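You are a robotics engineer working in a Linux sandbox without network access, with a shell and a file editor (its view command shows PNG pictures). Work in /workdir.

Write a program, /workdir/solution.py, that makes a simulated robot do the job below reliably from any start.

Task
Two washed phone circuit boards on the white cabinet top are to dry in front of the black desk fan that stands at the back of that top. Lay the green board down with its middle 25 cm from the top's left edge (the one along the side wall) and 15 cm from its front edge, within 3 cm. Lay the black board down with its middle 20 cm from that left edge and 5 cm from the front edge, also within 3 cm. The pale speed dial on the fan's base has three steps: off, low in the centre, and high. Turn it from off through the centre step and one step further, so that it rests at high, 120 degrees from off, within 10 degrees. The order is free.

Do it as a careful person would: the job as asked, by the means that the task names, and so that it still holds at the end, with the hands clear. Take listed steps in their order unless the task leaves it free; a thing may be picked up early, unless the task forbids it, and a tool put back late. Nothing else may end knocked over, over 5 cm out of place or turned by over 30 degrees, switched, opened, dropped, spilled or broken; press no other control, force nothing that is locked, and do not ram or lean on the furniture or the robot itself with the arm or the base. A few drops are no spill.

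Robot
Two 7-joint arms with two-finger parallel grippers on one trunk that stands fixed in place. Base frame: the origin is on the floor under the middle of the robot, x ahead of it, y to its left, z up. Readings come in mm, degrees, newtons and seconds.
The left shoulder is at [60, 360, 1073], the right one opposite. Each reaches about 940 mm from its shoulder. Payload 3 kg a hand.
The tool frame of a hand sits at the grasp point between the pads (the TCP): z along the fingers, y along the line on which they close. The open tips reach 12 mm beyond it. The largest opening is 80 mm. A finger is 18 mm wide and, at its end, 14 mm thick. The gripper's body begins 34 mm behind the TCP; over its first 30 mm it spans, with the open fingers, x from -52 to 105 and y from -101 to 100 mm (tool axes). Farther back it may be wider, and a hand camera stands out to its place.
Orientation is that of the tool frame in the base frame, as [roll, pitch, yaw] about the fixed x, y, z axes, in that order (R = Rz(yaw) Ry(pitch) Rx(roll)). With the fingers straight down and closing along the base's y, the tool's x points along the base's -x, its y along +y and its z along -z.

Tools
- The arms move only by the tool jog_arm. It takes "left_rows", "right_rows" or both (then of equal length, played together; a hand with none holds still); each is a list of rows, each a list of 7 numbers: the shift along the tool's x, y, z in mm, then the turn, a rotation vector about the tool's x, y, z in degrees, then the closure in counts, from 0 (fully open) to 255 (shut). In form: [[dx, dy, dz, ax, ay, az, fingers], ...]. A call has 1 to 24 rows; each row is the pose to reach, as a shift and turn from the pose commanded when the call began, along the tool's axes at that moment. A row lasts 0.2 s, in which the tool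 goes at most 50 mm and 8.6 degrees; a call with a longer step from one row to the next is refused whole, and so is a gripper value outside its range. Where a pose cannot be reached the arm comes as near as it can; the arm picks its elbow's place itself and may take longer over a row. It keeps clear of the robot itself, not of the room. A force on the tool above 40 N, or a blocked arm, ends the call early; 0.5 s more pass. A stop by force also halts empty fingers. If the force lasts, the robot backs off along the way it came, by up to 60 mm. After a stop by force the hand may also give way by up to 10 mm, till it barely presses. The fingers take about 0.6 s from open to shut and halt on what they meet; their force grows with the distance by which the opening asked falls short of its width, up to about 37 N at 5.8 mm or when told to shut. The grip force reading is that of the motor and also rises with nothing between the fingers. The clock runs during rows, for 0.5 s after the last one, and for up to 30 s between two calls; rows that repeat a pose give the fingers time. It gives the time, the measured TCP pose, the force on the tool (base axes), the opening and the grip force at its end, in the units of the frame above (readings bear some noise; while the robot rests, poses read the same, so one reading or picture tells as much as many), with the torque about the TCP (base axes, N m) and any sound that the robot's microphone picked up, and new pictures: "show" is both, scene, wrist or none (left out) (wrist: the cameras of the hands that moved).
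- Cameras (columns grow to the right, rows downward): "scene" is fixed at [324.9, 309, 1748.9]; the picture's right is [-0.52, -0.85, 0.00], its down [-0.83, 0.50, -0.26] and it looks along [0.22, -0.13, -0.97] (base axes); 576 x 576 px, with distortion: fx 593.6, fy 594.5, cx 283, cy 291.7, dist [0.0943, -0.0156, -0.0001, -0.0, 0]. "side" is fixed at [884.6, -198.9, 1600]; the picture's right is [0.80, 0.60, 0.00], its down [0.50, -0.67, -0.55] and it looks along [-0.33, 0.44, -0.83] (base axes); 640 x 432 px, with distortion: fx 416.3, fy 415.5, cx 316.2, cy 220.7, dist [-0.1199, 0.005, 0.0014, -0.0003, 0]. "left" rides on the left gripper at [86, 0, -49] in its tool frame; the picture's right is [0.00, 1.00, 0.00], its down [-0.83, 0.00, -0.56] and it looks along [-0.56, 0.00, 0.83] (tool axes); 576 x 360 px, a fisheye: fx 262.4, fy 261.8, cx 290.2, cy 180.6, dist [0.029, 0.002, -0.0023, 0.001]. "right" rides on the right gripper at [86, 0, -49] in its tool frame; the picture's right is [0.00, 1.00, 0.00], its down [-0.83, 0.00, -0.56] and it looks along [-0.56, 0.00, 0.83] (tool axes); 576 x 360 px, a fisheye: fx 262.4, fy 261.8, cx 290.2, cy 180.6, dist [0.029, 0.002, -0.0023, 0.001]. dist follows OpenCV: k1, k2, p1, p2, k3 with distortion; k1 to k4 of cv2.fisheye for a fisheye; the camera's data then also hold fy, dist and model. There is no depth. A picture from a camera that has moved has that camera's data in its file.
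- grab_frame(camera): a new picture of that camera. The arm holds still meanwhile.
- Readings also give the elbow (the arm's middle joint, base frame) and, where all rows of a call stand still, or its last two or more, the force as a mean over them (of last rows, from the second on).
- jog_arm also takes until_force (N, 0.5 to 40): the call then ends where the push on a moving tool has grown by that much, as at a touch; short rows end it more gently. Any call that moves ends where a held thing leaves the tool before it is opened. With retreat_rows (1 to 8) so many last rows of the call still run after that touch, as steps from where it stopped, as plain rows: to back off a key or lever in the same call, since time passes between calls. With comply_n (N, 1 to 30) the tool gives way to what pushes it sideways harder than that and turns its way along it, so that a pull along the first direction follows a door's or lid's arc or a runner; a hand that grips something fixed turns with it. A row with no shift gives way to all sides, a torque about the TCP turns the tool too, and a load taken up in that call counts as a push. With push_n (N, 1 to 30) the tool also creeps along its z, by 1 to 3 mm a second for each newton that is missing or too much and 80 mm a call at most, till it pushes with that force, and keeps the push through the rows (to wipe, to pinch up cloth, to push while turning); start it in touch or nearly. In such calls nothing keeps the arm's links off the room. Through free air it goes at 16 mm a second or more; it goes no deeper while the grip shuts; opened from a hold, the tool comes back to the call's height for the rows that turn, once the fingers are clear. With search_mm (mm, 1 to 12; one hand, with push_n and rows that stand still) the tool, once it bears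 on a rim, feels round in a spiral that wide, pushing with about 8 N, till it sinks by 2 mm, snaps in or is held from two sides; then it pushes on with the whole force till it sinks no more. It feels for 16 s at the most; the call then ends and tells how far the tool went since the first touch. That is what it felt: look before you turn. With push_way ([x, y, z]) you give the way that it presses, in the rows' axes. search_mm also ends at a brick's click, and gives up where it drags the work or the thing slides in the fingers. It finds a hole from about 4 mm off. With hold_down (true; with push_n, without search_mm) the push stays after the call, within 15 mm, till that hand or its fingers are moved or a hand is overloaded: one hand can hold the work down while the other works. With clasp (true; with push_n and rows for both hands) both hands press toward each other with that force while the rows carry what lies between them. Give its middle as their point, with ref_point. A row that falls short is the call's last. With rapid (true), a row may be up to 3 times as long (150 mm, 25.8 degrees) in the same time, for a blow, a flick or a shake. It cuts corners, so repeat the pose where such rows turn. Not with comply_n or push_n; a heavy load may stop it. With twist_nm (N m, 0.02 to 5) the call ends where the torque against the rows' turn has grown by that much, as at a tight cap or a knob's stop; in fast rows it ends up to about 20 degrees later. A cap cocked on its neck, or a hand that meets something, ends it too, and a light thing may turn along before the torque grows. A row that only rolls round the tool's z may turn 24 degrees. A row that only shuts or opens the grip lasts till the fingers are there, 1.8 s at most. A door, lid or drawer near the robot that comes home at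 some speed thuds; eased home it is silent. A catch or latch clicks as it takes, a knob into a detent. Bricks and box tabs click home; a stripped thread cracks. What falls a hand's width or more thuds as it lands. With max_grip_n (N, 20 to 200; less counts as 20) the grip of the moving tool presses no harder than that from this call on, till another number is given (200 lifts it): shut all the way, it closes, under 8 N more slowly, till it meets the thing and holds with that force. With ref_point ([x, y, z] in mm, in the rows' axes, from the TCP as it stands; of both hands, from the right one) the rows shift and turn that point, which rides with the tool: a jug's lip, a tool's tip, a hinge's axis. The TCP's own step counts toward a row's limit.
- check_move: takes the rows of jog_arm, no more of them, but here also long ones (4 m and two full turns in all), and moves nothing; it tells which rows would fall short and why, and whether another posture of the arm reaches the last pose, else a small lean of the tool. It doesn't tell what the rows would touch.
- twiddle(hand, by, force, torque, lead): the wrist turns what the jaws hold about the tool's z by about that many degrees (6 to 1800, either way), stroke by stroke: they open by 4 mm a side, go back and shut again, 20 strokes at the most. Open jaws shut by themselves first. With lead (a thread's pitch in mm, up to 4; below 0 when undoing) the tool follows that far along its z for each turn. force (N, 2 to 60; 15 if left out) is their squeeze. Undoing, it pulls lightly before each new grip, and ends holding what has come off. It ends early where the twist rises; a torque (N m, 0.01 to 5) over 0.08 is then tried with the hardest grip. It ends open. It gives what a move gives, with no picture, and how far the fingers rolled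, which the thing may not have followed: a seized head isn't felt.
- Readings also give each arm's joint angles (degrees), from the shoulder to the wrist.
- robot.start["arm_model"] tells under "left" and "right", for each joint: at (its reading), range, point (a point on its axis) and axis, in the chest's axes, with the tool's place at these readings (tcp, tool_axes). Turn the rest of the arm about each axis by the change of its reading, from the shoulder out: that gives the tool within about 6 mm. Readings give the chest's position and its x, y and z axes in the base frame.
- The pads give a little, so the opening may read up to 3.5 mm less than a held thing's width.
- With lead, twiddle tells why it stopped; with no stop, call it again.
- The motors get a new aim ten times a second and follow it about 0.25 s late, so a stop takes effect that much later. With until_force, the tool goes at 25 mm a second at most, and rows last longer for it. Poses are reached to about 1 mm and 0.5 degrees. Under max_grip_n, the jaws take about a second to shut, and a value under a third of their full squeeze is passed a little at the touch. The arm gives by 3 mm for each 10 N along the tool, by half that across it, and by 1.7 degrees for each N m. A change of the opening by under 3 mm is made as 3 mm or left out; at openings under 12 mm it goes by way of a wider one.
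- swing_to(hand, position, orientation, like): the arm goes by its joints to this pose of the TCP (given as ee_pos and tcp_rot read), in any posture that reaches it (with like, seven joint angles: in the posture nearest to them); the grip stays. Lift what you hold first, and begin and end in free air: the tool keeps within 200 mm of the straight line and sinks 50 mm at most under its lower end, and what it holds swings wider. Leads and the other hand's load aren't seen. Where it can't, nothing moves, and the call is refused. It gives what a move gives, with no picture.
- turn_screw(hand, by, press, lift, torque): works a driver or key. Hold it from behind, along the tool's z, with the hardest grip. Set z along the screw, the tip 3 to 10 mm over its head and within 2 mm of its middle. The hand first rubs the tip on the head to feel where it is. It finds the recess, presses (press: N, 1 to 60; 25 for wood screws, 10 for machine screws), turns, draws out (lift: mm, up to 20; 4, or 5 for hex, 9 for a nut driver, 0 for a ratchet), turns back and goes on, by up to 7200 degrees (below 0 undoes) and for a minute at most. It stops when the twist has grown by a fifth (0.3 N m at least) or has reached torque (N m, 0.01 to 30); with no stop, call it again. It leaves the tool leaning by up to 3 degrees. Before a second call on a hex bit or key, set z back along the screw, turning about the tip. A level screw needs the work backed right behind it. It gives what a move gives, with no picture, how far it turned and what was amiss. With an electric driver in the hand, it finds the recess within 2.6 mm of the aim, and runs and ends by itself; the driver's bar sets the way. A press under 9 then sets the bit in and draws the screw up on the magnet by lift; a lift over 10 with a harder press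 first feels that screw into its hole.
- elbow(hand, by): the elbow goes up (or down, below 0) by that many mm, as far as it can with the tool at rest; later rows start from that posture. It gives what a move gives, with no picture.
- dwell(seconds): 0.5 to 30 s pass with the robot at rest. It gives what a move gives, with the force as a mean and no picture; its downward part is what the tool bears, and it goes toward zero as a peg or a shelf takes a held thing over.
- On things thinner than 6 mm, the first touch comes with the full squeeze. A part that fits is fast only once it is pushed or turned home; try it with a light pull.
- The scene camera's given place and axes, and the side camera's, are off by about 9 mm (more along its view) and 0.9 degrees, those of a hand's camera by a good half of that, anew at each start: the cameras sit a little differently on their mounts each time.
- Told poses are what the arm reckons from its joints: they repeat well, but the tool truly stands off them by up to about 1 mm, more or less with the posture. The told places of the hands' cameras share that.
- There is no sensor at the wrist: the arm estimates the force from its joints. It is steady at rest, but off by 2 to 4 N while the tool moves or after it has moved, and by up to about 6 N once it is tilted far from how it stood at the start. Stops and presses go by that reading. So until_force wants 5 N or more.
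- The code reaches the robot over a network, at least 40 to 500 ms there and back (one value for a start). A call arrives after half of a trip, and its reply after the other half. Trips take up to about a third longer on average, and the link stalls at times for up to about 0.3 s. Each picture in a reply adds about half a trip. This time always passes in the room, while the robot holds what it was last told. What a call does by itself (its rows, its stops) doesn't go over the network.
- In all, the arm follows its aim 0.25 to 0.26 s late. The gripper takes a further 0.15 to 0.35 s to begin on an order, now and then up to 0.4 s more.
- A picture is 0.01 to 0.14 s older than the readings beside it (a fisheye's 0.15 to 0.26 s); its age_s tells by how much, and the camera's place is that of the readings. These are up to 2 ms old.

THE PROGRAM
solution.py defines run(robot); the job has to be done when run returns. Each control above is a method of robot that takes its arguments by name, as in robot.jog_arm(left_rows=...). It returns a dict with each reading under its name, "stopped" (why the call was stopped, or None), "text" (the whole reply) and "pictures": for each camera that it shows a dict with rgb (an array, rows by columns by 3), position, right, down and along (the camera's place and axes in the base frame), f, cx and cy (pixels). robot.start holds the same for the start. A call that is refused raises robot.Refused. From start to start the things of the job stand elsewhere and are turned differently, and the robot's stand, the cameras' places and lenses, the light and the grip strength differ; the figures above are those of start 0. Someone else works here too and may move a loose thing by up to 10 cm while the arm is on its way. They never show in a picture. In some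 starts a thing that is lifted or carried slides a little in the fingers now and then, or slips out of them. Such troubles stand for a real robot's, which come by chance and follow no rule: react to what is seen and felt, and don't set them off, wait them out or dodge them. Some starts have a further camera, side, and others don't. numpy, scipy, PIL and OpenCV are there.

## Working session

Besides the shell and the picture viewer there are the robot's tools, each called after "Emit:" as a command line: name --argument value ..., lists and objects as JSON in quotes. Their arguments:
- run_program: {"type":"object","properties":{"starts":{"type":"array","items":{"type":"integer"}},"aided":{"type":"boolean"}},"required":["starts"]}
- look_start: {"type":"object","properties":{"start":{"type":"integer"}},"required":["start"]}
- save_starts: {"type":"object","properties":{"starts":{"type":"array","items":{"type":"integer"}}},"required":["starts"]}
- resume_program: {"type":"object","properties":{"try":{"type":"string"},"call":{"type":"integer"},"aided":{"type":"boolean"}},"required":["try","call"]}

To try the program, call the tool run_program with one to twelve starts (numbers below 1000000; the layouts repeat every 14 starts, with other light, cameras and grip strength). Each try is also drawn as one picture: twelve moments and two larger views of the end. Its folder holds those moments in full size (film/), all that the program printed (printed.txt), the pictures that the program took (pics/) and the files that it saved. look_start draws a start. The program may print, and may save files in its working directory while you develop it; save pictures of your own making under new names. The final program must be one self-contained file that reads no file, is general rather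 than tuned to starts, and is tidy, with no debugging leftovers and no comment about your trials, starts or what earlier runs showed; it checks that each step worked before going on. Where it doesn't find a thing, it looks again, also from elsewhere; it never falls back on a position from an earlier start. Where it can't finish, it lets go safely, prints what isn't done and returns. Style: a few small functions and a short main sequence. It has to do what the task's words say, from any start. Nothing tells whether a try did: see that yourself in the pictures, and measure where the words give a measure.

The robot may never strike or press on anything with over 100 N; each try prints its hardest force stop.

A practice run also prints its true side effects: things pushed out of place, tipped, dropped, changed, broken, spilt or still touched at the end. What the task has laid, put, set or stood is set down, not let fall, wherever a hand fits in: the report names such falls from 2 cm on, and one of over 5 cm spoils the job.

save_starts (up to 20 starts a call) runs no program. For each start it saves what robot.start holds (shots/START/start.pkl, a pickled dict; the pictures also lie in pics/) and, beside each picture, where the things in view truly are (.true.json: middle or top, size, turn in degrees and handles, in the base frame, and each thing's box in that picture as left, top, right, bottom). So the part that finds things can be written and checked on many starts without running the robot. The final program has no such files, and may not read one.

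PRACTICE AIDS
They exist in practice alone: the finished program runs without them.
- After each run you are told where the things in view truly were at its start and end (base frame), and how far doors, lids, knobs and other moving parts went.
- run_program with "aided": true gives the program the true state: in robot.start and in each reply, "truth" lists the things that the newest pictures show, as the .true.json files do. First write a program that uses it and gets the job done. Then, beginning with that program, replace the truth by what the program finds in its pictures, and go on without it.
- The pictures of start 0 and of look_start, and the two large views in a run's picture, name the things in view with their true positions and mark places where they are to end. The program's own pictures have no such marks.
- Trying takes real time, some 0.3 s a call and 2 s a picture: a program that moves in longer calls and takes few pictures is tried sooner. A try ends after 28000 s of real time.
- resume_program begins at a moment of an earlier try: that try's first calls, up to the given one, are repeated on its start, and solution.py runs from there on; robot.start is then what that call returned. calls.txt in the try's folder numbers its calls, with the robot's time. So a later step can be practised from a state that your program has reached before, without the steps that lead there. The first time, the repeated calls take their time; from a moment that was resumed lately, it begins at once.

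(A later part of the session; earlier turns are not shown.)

```bash
cd /workdir && cat solution.py
```

```text
"""Lays two circuit boards in front of the desk fan and turns the fan's dial to high.

The left hand does the work and its camera does the seeing. Lengths are in mm, angles in degrees.
A pose is [x, y, z, yaw, tilt]: the fingers point down and lean by tilt toward the heading yaw.
"""
from collections import deque, namedtuple
from itertools import product
from math import atan2, degrees

import cv2
import numpy as np
from scipy.ndimage import map_coordinates
from scipy.optimize import least_squares
from scipy.spatial import KDTree
from scipy.spatial.transform import Rotation as Rot

# The job
PLACES = {"green": (150, 250), "black": (50, 200)}  # from the top's front edge and from its left edge
DIAL_TURN = 120  # from off to high, clockwise
DIAL_CLICKS = 2  # one at low, one at high

# The things
SIZES = {"green": (62.0, 40.0), "black": (67.5, 46.0)}  # as seen from above, 2 mm over the real size
KNOB_RADIUS = 16
KNOB_LEVEL = 51  # of the knob's face, over the top

# The hand
SHOULDER = (60, 360)  # the left one
SHUT = 255
FINGER_TIPS = 12  # beyond the grasp point
HAND_BOXES = [((-35, -102, 34), (35, 102, 999)), ((-105, -20, 34), (55, 20, 999))]  # ahead, left, up
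YAW_RANGE = (-165, 80)
DIAL_YAW, DIAL_STROKE = 52, 24  # so the leaning hand passes between the fan's guard and the bottle
SURVEY_LEVEL = 1200
TRAVEL_LEVEL = 1050  # the gripper's body clears the bottle, and the arm still reaches far back
LOOK_SHIFTS = np.array([(0, 0), (-20, 30), (10, -30), (-35, 0), (0, 70), (-20, -70)] * 2)

UP = np.array([0.0, 0.0, 1.0])
Board = namedtuple("Board", "name xy deg")


class Failed(Exception):
    """A step did not work."""


def heading(deg):
    return np.array([np.cos(np.radians(deg)), np.sin(np.radians(deg)), 0.0])


def attitude(pose):
    return Rot.from_euler("ZY", [pose[3], 180 - pose[4]], degrees=True)


def distance(a, b):
    return np.hypot(a[0] - b[0], a[1] - b[1])


class Top(namedtuple("Top", "corner deg")):
    """The cabinet top: its front left corner and the heading of its left edge."""

    def at(self, back, right):
        return self.corner + back * heading(self.deg) + right * heading(self.deg - 90)

    @property
    def z(self):
        return self.corner[2]

    @property
    def box(self):
        x, y, _ = self.corner
        return x - 30, x + 480, y - 700, y + 30


class View:
    """A picture of the hand camera, with the place that it was taken from."""

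    def __init__(self, picture, tool, mount):
        self.cam, self.tool = picture, tool
        self.grey = np.log(np.asarray(picture["rgb"], np.float32).mean(-1) + 12)
        self.correct(mount)

    def correct(self, mount):
        """Applies the shift and turn, in tool axes, by which the camera sits off its told place."""
        self.eye = self.cam["position"] + self.tool.apply(mount[:3])
        turn = Rot.from_rotvec(self.tool.apply(mount[3:]), degrees=True)
        self.axes = turn.apply(np.array([self.cam[axis] for axis in ("right", "down", "along")]))

    def pixels(self, points):
        cam, q = self.cam, (points - self.eye) @ self.axes.T
        r = np.hypot(q[..., :1], q[..., 1:2]) + 1e-9
        angle = np.arctan2(r, q[..., 2:])
        bent = angle * np.polyval([*cam["dist"][::-1], 1], angle ** 2)
        return q[..., :2] / r * bent * [cam["f"], cam["fy"]] + [cam["cx"], cam["cy"]]

    def ground(self, pixels, z):
        cam = self.cam
        lens = np.array([[cam["f"], 0, cam["cx"]], [0, cam["fy"], cam["cy"]], [0, 0, 1]])
        flat = cv2.fisheye.undistortPoints(pixels[:, None], lens, np.array(cam["dist"], float))[:, 0]
        rays = np.c_[flat, np.ones(len(flat))] @ self.axes
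        return self.eye + rays * (z - self.eye[2]) / rays[:, 2:]

    def sample(self, plane):
        """Log brightness at a grid of points, and which of them lie in the picture."""
        px = self.pixels(plane).astype(np.float32)
        rows, columns = self.grey.shape
        u, v = px[..., 0] - self.cam["cx"], px[..., 1] - self.cam["cy"]
        seen = (np.abs(v) < rows / 2 - 4) & (np.hypot(u, v) < 0.47 * columns)
        return cv2.remap(self.grey, px, None, cv2.INTER_LINEAR, borderMode=cv2.BORDER_REPLICATE), seen

    def detail(self, plane):
        """Fine structure, scaled so that its products are correlations; soft shadows drop out."""
        grey, seen = self.sample(plane)
        fine = (blur(grey, 0.9) - blur(grey, 2.2)) * seen
        return fine / np.sqrt(blur(fine * fine, 3) + 0.012 ** 2)

    def slopes(self, plane, steep=0.025, sigma=1.1):
        """The way in which it grows brighter, at full length on edges that are well over steep."""
        grey, seen = self.sample(plane)
        slope = gradient(blur(grey, sigma)) * seen[..., None]
        return slope / np.hypot(np.linalg.norm(slope, axis=-1, keepdims=True), steep)


class Hand:
    """Moves one hand; keeps the pose that was last commanded, and what was heard, felt, tried and seen."""

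    def __init__(self, robot, side):
        self.robot, self.side, self.reply = robot, side, robot.start
        self.closure, self.clicks, self.mount = 0, 0, np.zeros(6)
        self.felt_levels, self.tried_grips, self.seen_tall = [], [], deque(maxlen=3)
        self.pos, self.rot = self.measured()

    def measured(self):
        angles = self.reply[self.side + "_tcp_rot"]
        return np.array(self.reply[self.side + "_ee_pos"]), Rot.from_euler("xyz", angles, degrees=True)

    @property
    def pose(self):
        yaw, pitch, _ = (self.rot * Rot.from_euler("y", 180, degrees=True)).as_euler("ZYX", degrees=True)
        return np.r_[self.pos, yaw, -pitch]

    def jog(self, poses, **options):
        """Plays one row for each pose; tells whether the call was stopped."""
        back = self.rot.inv()
        rows = [[*back.apply(pose[:3] - self.pos).tolist(),
                 *(back * attitude(pose)).as_rotvec(degrees=True).tolist(), self.closure] for pose in poses]
        self.reply = self.robot.jog_arm(**{self.side + "_rows": rows}, **options)
        self.clicks += "click" in str(self.reply.get("heard"))
        self.pos, self.rot = self.measured()
        if self.reply["stopped"]:
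            return True
        if np.linalg.norm(self.pos - poses[-1][:3]) > 8:
            raise Failed("the arm fell short of its pose")
        self.pos, self.rot = poses[-1][:3], attitude(poses[-1])
        return False

    def move(self, goal, step=35, turn=7, **options):
        """Goes straight to a pose, by step and turn in each row."""
        start, goal = self.pose, np.array(goal, float)
        way = goal - start
        count = int(max(np.linalg.norm(way[:3]) / step, np.linalg.norm(way[3:]) / turn)) + 1
        poses = [*np.linspace(start, goal, count + 1)[1:], goal]
        for i in range(0, len(poses), 24):
            if self.jog(poses[i:i + 24], **options):
                raise Failed(self.reply["stopped"])

    def level(self, z, **options):
        self.move(np.r_[self.pos[:2], z, self.pose[3:]], **options)

    def swing(self, goal):
        """Goes through free air to a pose, with the elbow over the line of the arm and so off the side wall."""
        q = self.reply[self.side + "_joint angles"]
        turn = -degrees(atan2(goal[1] - SHOULDER[1], goal[0] - SHOULDER[0]))
        self.reply = self.robot.swing_to(hand=self.side, position=[float(value) for value in goal[:3]],
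                                         orientation=attitude(goal).as_euler("xyz", degrees=True).tolist(),
                                         like=[turn, q[1], 0, q[3], 0, q[5], turn + float(goal[3])])
        self.pos, self.rot = self.measured()
        if self.reply["stopped"]:
            raise Failed(self.reply["stopped"])

    def raise_elbow(self):
        """Checks the elbow's sideways drift while the tool stays where it is."""
        self.reply = self.robot.elbow(hand=self.side, by=200)

    def touch_down(self):
        """Sinks slowly until the fingers, or what they hold, meet the top."""
        if not self.jog([self.pose - [0, 0, depth, 0, 0] for depth in range(2, 32, 2)], until_force=6):
            raise Failed("the fingers did not meet the top")
        self.felt_levels.append(self.pos[2] - FINGER_TIPS)

    def grip(self, opening):
        """Opens or gently shuts the fingers; returns the opening that they reached."""
        self.closure = int(SHUT * (1 - min(opening, 80) / 80))
        self.jog([self.pose] * 8, max_grip_n=20)
        return self.opening

    @property
    def opening(self):
        return self.reply[self.side + "_opening"]

    def look(self, pose=None):
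        if pose is not None:
            self.move(pose)
        self.pos, self.rot = self.measured()
        return View(self.robot.grab_frame(camera=self.side)["pictures"][self.side], self.rot, self.mount)


# Seeing the top

def blur(image, sigma):
    return cv2.GaussianBlur(image, (0, 0), sigma)


def gradient(image):
    return np.stack(np.gradient(image), -1)


def grid(x0, x1, y0, y1, z, step):
    x, y = np.meshgrid(np.arange(x0, x1, step), np.arange(y0, y1, step), indexing="ij")
    return np.stack([x, y, np.full_like(x, z, float)], -1)


def around(point, reach):
    return point[0] - reach, point[0] + reach, point[1] - reach, point[1] + reach


def best_cell(score):
    return np.unravel_index(score.argmax(), score.shape)


def survey(hand, x, y):
    """Four views from above, side by side."""
    hand.swing([x, y, SURVEY_LEVEL, 0, 0])
    return [hand.look([x + dx, y + dy, SURVEY_LEVEL, 0, 0]) for dx, dy in ((0, 0), (0, 60), (60, 0), (35, -35))]


def match_edges(views, depth=450.0, step=2.0):
    """For the edges in the first view: the points in space at which all other views show them too."""
    eye = views[0].eye
    plane = grid(eye[0] - 50, eye[0] + 650, eye[1] - 520, eye[1] + 640, eye[2] - depth, step)
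    first, *others = [view.detail(plane) for view in views]
    best, scale = np.zeros_like(first), np.ones_like(first)
    for s in np.arange(0.6, 2.6, 0.0125):
        match = np.ones_like(first)
        for view, image in zip(views[1:], others):
            dx, dy = (view.eye - eye)[:2] * (s - 1) / step
            moved = cv2.warpAffine(image, np.float32([[1, 0, dy], [0, 1, dx]]), first.shape[::-1])
            match = np.minimum(match, cv2.blur(first * moved, (13, 13)))
        scale[match > best] = s
        best = np.maximum(best, match)
    good = (best > 0.35) & (np.linalg.norm(gradient(first), axis=-1) > 0.5)
    return eye + (plane[good] - eye) / scale[good, None]


def stereo(views):
    """The cloud of points that a survey shows; false matches drop out, as they hold from one view only."""
    points, check = match_edges(views), match_edges(views[::-1])
    return points[KDTree(check).query(points)[0] < 5]


def surroundings(hand, views, top):
    """The flat things of this survey and the tall things of the last few, as each survey misses some."""
    cloud = stereo(views)
    tall = cloud[:, 2] > top.z + 25
    hand.seen_tall.append(cloud[tall])
    return cloud[~tall], np.concatenate(hand.seen_tall)


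def commonest_level(cloud):
    counts, levels = np.histogram(cloud[:, 2], np.arange(600, 1000, 2))
    return levels[np.convolve(counts, np.hanning(13), "same").argmax()]


def edge_votes(slopes, cells, normal):
    """For every cell: how clearly an edge that brightens along normal runs through these offsets from it."""
    cells = np.rint(cells).astype(int)
    reach = np.abs(cells).max(0)
    kernel = np.zeros(2 * reach + 1, np.float32)
    np.add.at(kernel, tuple((cells + reach).T), 1 / len(cells))
    return cv2.filter2D(slopes @ normal.astype(np.float32), -1, kernel, borderType=cv2.BORDER_CONSTANT)


def find_corner(views, z):
    """The top, by the corner where its long front edge meets its left edge; None if that is not seen."""
    x, y, _ = views[0].eye
    plane = grid(x - 60, x + 450, y - 300, y + 650, z, 2.0)
    slopes = np.mean([view.slopes(plane, steep=0.1) for view in views], 0)
    best, top = 0.4, None
    for deg in np.arange(-10, 10.1, 0.5):
        back, right = heading(deg)[:2], heading(deg - 90)[:2]
        front = edge_votes(slopes, np.arange(3, 200)[:, None] * right, back)
        left = edge_votes(slopes, np.arange(3, 35)[:, None] * back, right)
        score = np.sqrt(np.maximum(front, 0) * np.maximum(left, 0))
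        if score.max() > best:
            best, top = score.max(), Top(plane[best_cell(score)], deg)
    return top


def peak(values):
    """Where the parabola through three values is highest, from the middle one."""
    before, middle, after = values
    return np.clip(0.5 * (before - after) / min(before - 2 * middle + after, -1e-6), -1, 1)


def match_patches(first, other, box, z, step=1.25, half=14, reach=26):
    """Pixels of two views that show the same spots of a plane."""
    plane, rim = grid(*box, z, step), half + reach
    a, b = first.detail(plane), other.detail(plane)
    spots = cv2.goodFeaturesToTrack(a[rim:-rim, rim:-rim], 120, 0.1, 9, blockSize=11)
    here, there = [], []
    for j, i in [] if spots is None else spots[:, 0].astype(int) + rim:
        fit = cv2.matchTemplate(b[i - rim:i + rim + 1, j - rim:j + rim + 1],
                                a[i - half:i + half + 1, j - half:j + half + 1], cv2.TM_CCORR_NORMED)
        k, m = np.add(best_cell(fit[1:-1, 1:-1]), 1)
        if fit[k, m] > 0.6:
            shift = [k + peak(fit[k - 1:k + 2, m]) - reach, m + peak(fit[k, m - 1:m + 2]) - reach, 0]
            here.append(plane[i, j])
            there.append(plane[i, j] + step * np.array(shift))
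    if len(here) < 6:
        raise Failed("too little of the top was seen to calibrate the camera")
    return first.pixels(np.array(here)), other.pixels(np.array(there))


def calibrate(views, box, z):
    """How the camera sits on its mount, and the level of the flat things, so that all views agree."""
    first, *others = views

    def gaps(guess):
        mount, level = guess[:6], guess[6]
        for view in views:
            view.correct(mount)
        apart = [view.ground(there, level) - first.ground(here, level) for view, (here, there) in zip(others, pairs)]
        return np.r_[np.concatenate(apart)[:, :2].ravel(), mount / [10, 10, 10, 1.5, 1.5, 1.5]]

    guess = np.r_[np.zeros(6), z]
    for spread in (3.0, 0.5):
        pairs = [match_patches(first, view, box, guess[6]) for view in others]
        guess = least_squares(gaps, guess, loss="cauchy", f_scale=spread, x_scale=[1, 1, 1, .2, .2, .2, 1]).x
        misfit = np.median(np.abs(gaps(guess)))
    if misfit > 1.2:
        raise Failed("the views of the top do not agree")
    return guess[:6], guess[6]


def find_top(hand, shift):
    """Finds the cabinet top, and calibrates the camera on the flat things that lie on it."""
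    hand.mount = np.zeros(6)
    views = survey(hand, *(shift + [450, 170]))
    top = find_corner(views, commonest_level(stereo(views)))
    if top is None:
        raise Failed("the corner of the top was not seen")
    middle = top.at(130, 400) + [*shift / 3, 0]
    turned = [hand.look([*(middle - back * heading(yaw) + up * UP), yaw, tilt])
              for back, up, yaw, tilt in ((20, 300, 0, 0), (60, 220, 70, 0), (40, 190, 0, -25), (60, 220, -80, 0))]
    hand.mount, level = calibrate(turned + views, around(middle, 200), top.z)
    top = find_corner(views, level - 3)  # the pattern on the boards lies about that far over the top
    if top is None:
        raise Failed("the corner of the top was not seen")
    surroundings(hand, views, top)
    return top


# Seeing the boards

def outline(deg, size):
    """Points on the four sides of a rectangle, and the sides' outward normals."""
    u, v = heading(deg)[:2], heading(deg + 90)[:2]
    run = np.linspace(-0.38, 0.38, 16)[:, None]
    ends, flanks, normals = run * size[1] * v, run * size[0] * u, np.array([u, -u, v, -v])
    return np.array([ends, ends, flanks, flanks]) + (normals * np.repeat(size, 2)[:, None] / 2)[:, None], normals


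def side_votes(slopes, deg, size):
    """For every cell: how clearly each side of a dark rectangle of about this size shows round it."""
    return np.array([cv2.dilate(edge_votes(slopes, *side), np.ones((5, 5))) for side in zip(*outline(deg, size))])


def fit_outline(slopes, cell, deg, size):
    """Moves each side of a rectangle onto the steepest edge near it: its middle, turn and size."""
    shifts, fits = np.arange(-4, 4.1, 0.25), []
    for turn in deg + np.arange(-5, 5.1, 0.5):
        points, normals = outline(turn, size)
        at = np.moveaxis(cell + points + shifts[:, None, None, None] * normals[:, None], -1, 0)
        rise = sum(map_coordinates(slopes[..., k], at, order=1).mean(-1) * normals[:, k] for k in (0, 1))
        out = shifts[rise.argmax(0)]
        fits.append((rise.max(0).sum(), cell + out @ normals / 2, turn, size + out[::2] + out[1::2]))
    return max(fits, key=lambda fit: fit[0])[1:]


def spot_boards(view, top):
    """The rectangles in a view that have the size of a board, the clearest first."""
    plane, size = grid(*top.box, top.z + 2, 1.0), np.mean(list(SIZES.values()), 0)
    slopes, soft_slopes = view.slopes(plane), view.slopes(plane, steep=0.25)
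    votes = np.array([side_votes(slopes, deg, size).min(0) for deg in range(0, 180, 5)])
    score, boards = votes.max(0), []
    while score.max() > 0.65:
        i, j = best_cell(score)
        cv2.circle(score, (int(j), int(i)), 30, 0, -1)
        cell, deg, seen = fit_outline(soft_slopes, np.array([i, j]), 5 * votes[:, i, j].argmax(), size)
        name = min(SIZES, key=lambda name: distance(seen, SIZES[name]))
        if distance(seen, SIZES[name]) < 4:
            boards.append(Board(name, plane[0, 0, :2] + cell, deg))
    return boards


def find_boards(views, top):
    """The boards by name. Only what lies flat on the top shows at one place in several views."""
    spotted = [board for view in views for board in spot_boards(view, top)]
    boards = {}
    for name in SIZES:
        alike = [board for board in spotted if board.name == name]
        same = max(([b for b in alike if distance(a.xy, b.xy) < 3] for a in alike), key=len, default=[])
        if len(same) > 1:
            boards[name] = same[0]._replace(xy=np.mean([board.xy for board in same], 0))
    return boards


def still_lies(view, board, top):
    plane = grid(*around(board.xy, 60), top.z + 3, 1.0)
    return side_votes(view.slopes(plane), board.deg, SIZES[board.name])[:, 58:63, 58:63].mean(0).max() > 0.7


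# Laying the boards

def in_frame(cloud, origin, deg):
    return Rot.from_euler("z", -deg, degrees=True).apply(cloud - origin)


def clearance(cloud, pose, boxes=HAND_BOXES, strays=8):
    """How far the boxes of an upright hand stay from the cloud, a few stray points aside."""
    local = in_frame(cloud, pose[:3], pose[3])
    gaps = [np.linalg.norm(local - np.clip(local, *box), axis=1) for box in boxes]
    return np.sort(np.r_[np.min(gaps, 0), np.full(strays + 1, np.inf)])[strays]


def choose_grip(flat, tall, board, top, tried):
    """The pose and width of a grip, untried if possible, that keeps off tall things and stands on bare top."""
    size, middle = np.array(SIZES[board.name]), np.r_[board.xy, top.z + FINGER_TIPS]
    others = np.r_[tall, flat[(np.abs(in_frame(flat, middle, board.deg)[:, :2]) > size / 2 + 4).any(1)]]
    grips = []
    for quarters, off_centre in product(range(-4, 2), (0, -0.22, 0.22)):
        yaw, across = board.deg + 90 * quarters, quarters % 2 == 0
        length, width = (size if across else size[::-1]) - 2
        pose = np.r_[middle + off_centre * length * heading(yaw), yaw, 0]
        reach = min(width + 16, 80) / 2 + 14
        room = clearance(tall, pose)
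        bare = clearance(others, pose, [((-9, -reach, -30), (9, reach, 34))], strays=3)
        if YAW_RANGE[0] <= yaw <= YAW_RANGE[1] and room > 4:
            merit = 12 * np.log(min(room, 90)) + 3 * min(bare, 5) + 6 * across - 30 * abs(off_centre) - abs(yaw) / 50
            grips.append((merit - 50 * sum(np.abs(pose - old).max() < 5 for old in tried), pose, width))
    if not grips:
        raise Failed(f"there is no room for the hand at the {board.name} board")
    return max(grips, key=lambda grip: grip[0])[1:]


def choose_route(tall, board, start, goal):
    """Poses from the grip to the goal, turning half way, that keep the hand farthest from tall things."""
    half, off_centre = (start[:2] + goal[:2]) / 2, (start[:2] - board.xy) @ heading(start[3])[:2]
    routes = []
    for yaw in range(YAW_RANGE[0], YAW_RANGE[1] + 1, 10):
        end = (goal + off_centre * heading(yaw))[:2]
        route = np.array([start, [*half, *start[2:]], [*half, start[2], yaw, 0], [*end, start[2], yaw, 0]])
        poses = np.linspace(route[:-1], route[1:], 5)[1:].reshape(-1, 5)
        room = min(clearance(tall, pose) for pose in poses)
        if room > 4:
            arrival = clearance(tall, route[-1])
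            routes.append((min(room, 25) + min(arrival, 40) - abs(yaw - start[3]) / 50, route))
    if not routes:
        raise Failed("there is no room for the hand on the way to the board's place")
    return max(routes, key=lambda route: route[0])[1]


def pinch(hand, top, board, pose, width):
    """Comes down round a board until the fingers touch the top, and grips it by its edges."""
    hand.tried_grips.append(pose)
    hand.grip(width + 16)
    hand.swing(np.r_[pose[:2], TRAVEL_LEVEL, pose[3:]])
    hand.level(pose[2] + 12, step=10, until_force=8)
    if not still_lies(hand.look(), board, top):
        raise Failed(f"the {board.name} board is no longer where it was")
    hand.touch_down()
    if abs(hand.grip(0) - width) > 4:
        raise Failed(f"the fingers did not get the {board.name} board")


def carry(hand, top, views, board, goal):
    """Takes a board and carries it low over the top to the goal."""
    flat, tall = surroundings(hand, views, top)
    pose, width = choose_grip(flat, tall, board, top, hand.tried_grips)
    route = choose_route(tall, board, pose, goal)
    pinch(hand, top, board, pose, width)
    level = hand.pos[2] + 17
    for pose in route:
        hand.move(np.r_[pose[:2], level, pose[3:]], step=15)
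        hand.raise_elbow()
        if abs(hand.opening - width) > 4:
            raise Failed(f"the {board.name} board slipped from the fingers")


def release(hand):
    """Lets go, having set down what the hand carries, and takes the hand up over everything."""
    *place, yaw, tilt = hand.pose
    leaning = tilt > 10
    if hand.closure == SHUT:
        if not leaning and hand.grip(0) > 10:
            hand.touch_down()
        hand.grip(hand.opening + 16)
    if leaning:
        for back, up, lean in ((60, 5, tilt), (130, 80, tilt), (220, 240, 0)):
            hand.move([*(place - back * heading(DIAL_YAW) + up * UP), yaw, lean])
    hand.level(max(hand.pos[2], TRAVEL_LEVEL))


def lay_boards(hand, shift, top):
    """Brings one board that is not at its place there; true if both lay at their places already."""
    hand.grip(80)
    views = survey(hand, *(shift + top.at(40, 360)[:2]))
    boards = find_boards(views, top)
    goals = {name: top.at(*place) for name, place in PLACES.items()}
    astray = [board for board in boards.values() if distance(board.xy, goals[board.name]) > 12]
    if astray:
        in_the_way = min(astray, key=lambda b: min(distance(b.xy, goals[n]) for n in goals if n != b.name))
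        carry(hand, top, views, in_the_way, goals[in_the_way.name])
    elif len(boards) < len(PLACES):
        raise Failed(f"the {' and the '.join(name for name in PLACES if name not in boards)} board was not seen")
    return not astray


# Turning the dial

def spot_knob(view, top):
    """Roughly where a pale spot of the knob's size lies in a dark ring; None if there is none."""
    plane = grid(*top.box, top.z + KNOB_LEVEL - 4, 2.0)
    grey, seen = view.sample(plane)
    ring = cv2.circle(np.zeros((41, 41), np.uint8), (20, 20), 19, 1)
    score = (blur(grey, 4) - cv2.dilate(blur(grey, 2.5), ring)) * seen
    return plane[best_cell(score)] + 4 * UP if score.max() > 0.5 else None


def knob_shape(sight, deg, step, half):
    """The knob's outline on the level of its face, seen along sight, with the pointer toward deg."""
    body = [KNOB_RADIUS * heading(a) + up * UP for a in range(0, 360, 15) for up in (-15, 0)]
    pointer = [ahead * heading(deg) + side * heading(deg + 90) + up * UP
               for ahead in (-18, 18) for side in (-4, 4) for up in (0, 11)]
    mask = np.zeros((2 * half + 1, 2 * half + 1), np.uint8)
    for part in (body, pointer):
        rays = sight + part
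        cells = (rays * sight[2] / rays[:, 2:] - sight)[:, 1::-1] / step + half
        cv2.fillConvexPoly(mask, cv2.convexHull(np.rint(16 * cells).astype(np.int32)), 255, shift=4)
    return blur(mask.astype(np.float32), 1.5)


def fit_knob(view, near, step=0.5, half=84):
    """The middle of the knob's face and the heading of its pointer, up to a half turn."""
    plane = grid(*around(near, 70), near[2], step)
    slopes = view.slopes(plane, steep=0.05, sigma=2)
    fits = np.array([cv2.matchTemplate(slopes, gradient(knob_shape(near - view.eye, deg, step, half)),
                                       cv2.TM_CCORR_NORMED) for deg in range(0, 180, 3)])
    if fits.max() < 0.3:
        raise Failed("the dial was not seen clearly")
    k, i, j = best_cell(fits)
    return plane[i + half, j + half], 3 * k


def find_knob(hand, shift, top):
    """Looks for the knob from above, then measures it from two nearer places."""
    hand.swing([*(top.at(120, 330)[:2] + shift), SURVEY_LEVEL - 100, 0, 0])
    near = spot_knob(hand.look(), top)
    if near is None:
        raise Failed("the dial was not seen")
    fits = [fit_knob(hand.look([*(near - back * heading(yaw) + up * UP), yaw, 0]), near)
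            for back, up, yaw in ((220, 250, 45), (165, 180, 40))]
    if distance(fits[0][0], fits[1][0]) > 5:
        raise Failed("the views of the dial do not agree")
    return (fits[0][0] + fits[1][0]) / 2, fits[1][1]


def twist(hand, middle, by):
    """Turns the knob clockwise in short strokes, with the hand leaning in under the fan's guard."""
    def at_knob(yaw, back=3, up=0):
        return [*(middle - back * heading(yaw) + up * UP), yaw, 45]

    strokes = int(np.ceil(by / DIAL_STROKE))
    hand.grip(55)
    hand.move(at_knob(DIAL_YAW, 130, 80))
    hand.move(at_knob(DIAL_YAW, 60, 5))
    hand.move(at_knob(DIAL_YAW), until_force=8)
    for _ in range(strokes):
        hand.move(at_knob(DIAL_YAW + by / strokes / 2), turn=4)
        if abs(hand.grip(0) - 2 * KNOB_RADIUS) > 5:
            raise Failed("the fingers did not get the dial")
        hand.move(at_knob(DIAL_YAW - by / strokes / 2), turn=3)
        hand.grip(55)
    hand.move(at_knob(DIAL_YAW), turn=4)


def set_dial(hand, shift, top, pointers):
    """Turns the dial by what is still missing; true if its pointer and its clicks show it at high already."""
    knob, pointer = find_knob(hand, shift, top)
    pointers.append(pointer)
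    turned = (pointers[0] - pointer + 30) % 180 - 30
    if turned >= DIAL_TURN - (20 if hand.clicks >= DIAL_CLICKS else 0):
        return True
    level = min(hand.felt_levels, default=top.z) + KNOB_LEVEL + 3
    twist(hand, np.r_[knob[:2], level], max(DIAL_TURN - turned, 8))
    return False


# The sequence

def keep_at(step, hand, *arguments):
    """Repeats a step, looking from another place each time, until it has a result."""
    for shift in LOOK_SHIFTS:
        try:
            result = step(hand, shift, *arguments)
        except (Failed, hand.robot.Refused) as failure:
            print(f"Looking again: {failure}.")
            result = None
        release(hand)
        if result:
            return result
    return None


def run(robot):
    hand, done = Hand(robot, "left"), {"the boards' places": False, "the dial": False}
    try:
        Hand(robot, "right").move([350, -330, 1130, 0, 0])
        hand.move([370, 330, 1150, 0, 0])
        top = keep_at(find_top, hand)
        if top:
            done["the boards' places"] = keep_at(lay_boards, hand, top)
            done["the dial"] = keep_at(set_dial, hand, top, [])
            done["the boards' places"] = keep_at(lay_boards, hand, top)  # they may have been moved since
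    except (Failed, robot.Refused) as failure:
        print(f"Giving up: {failure}.")
        hand.grip(hand.opening + 16)
    missing = [part for part in done if not done[part]]
    print("Not done: " + " and ".join(missing) + "." if missing else "Both boards are laid and the dial is at high.")
```

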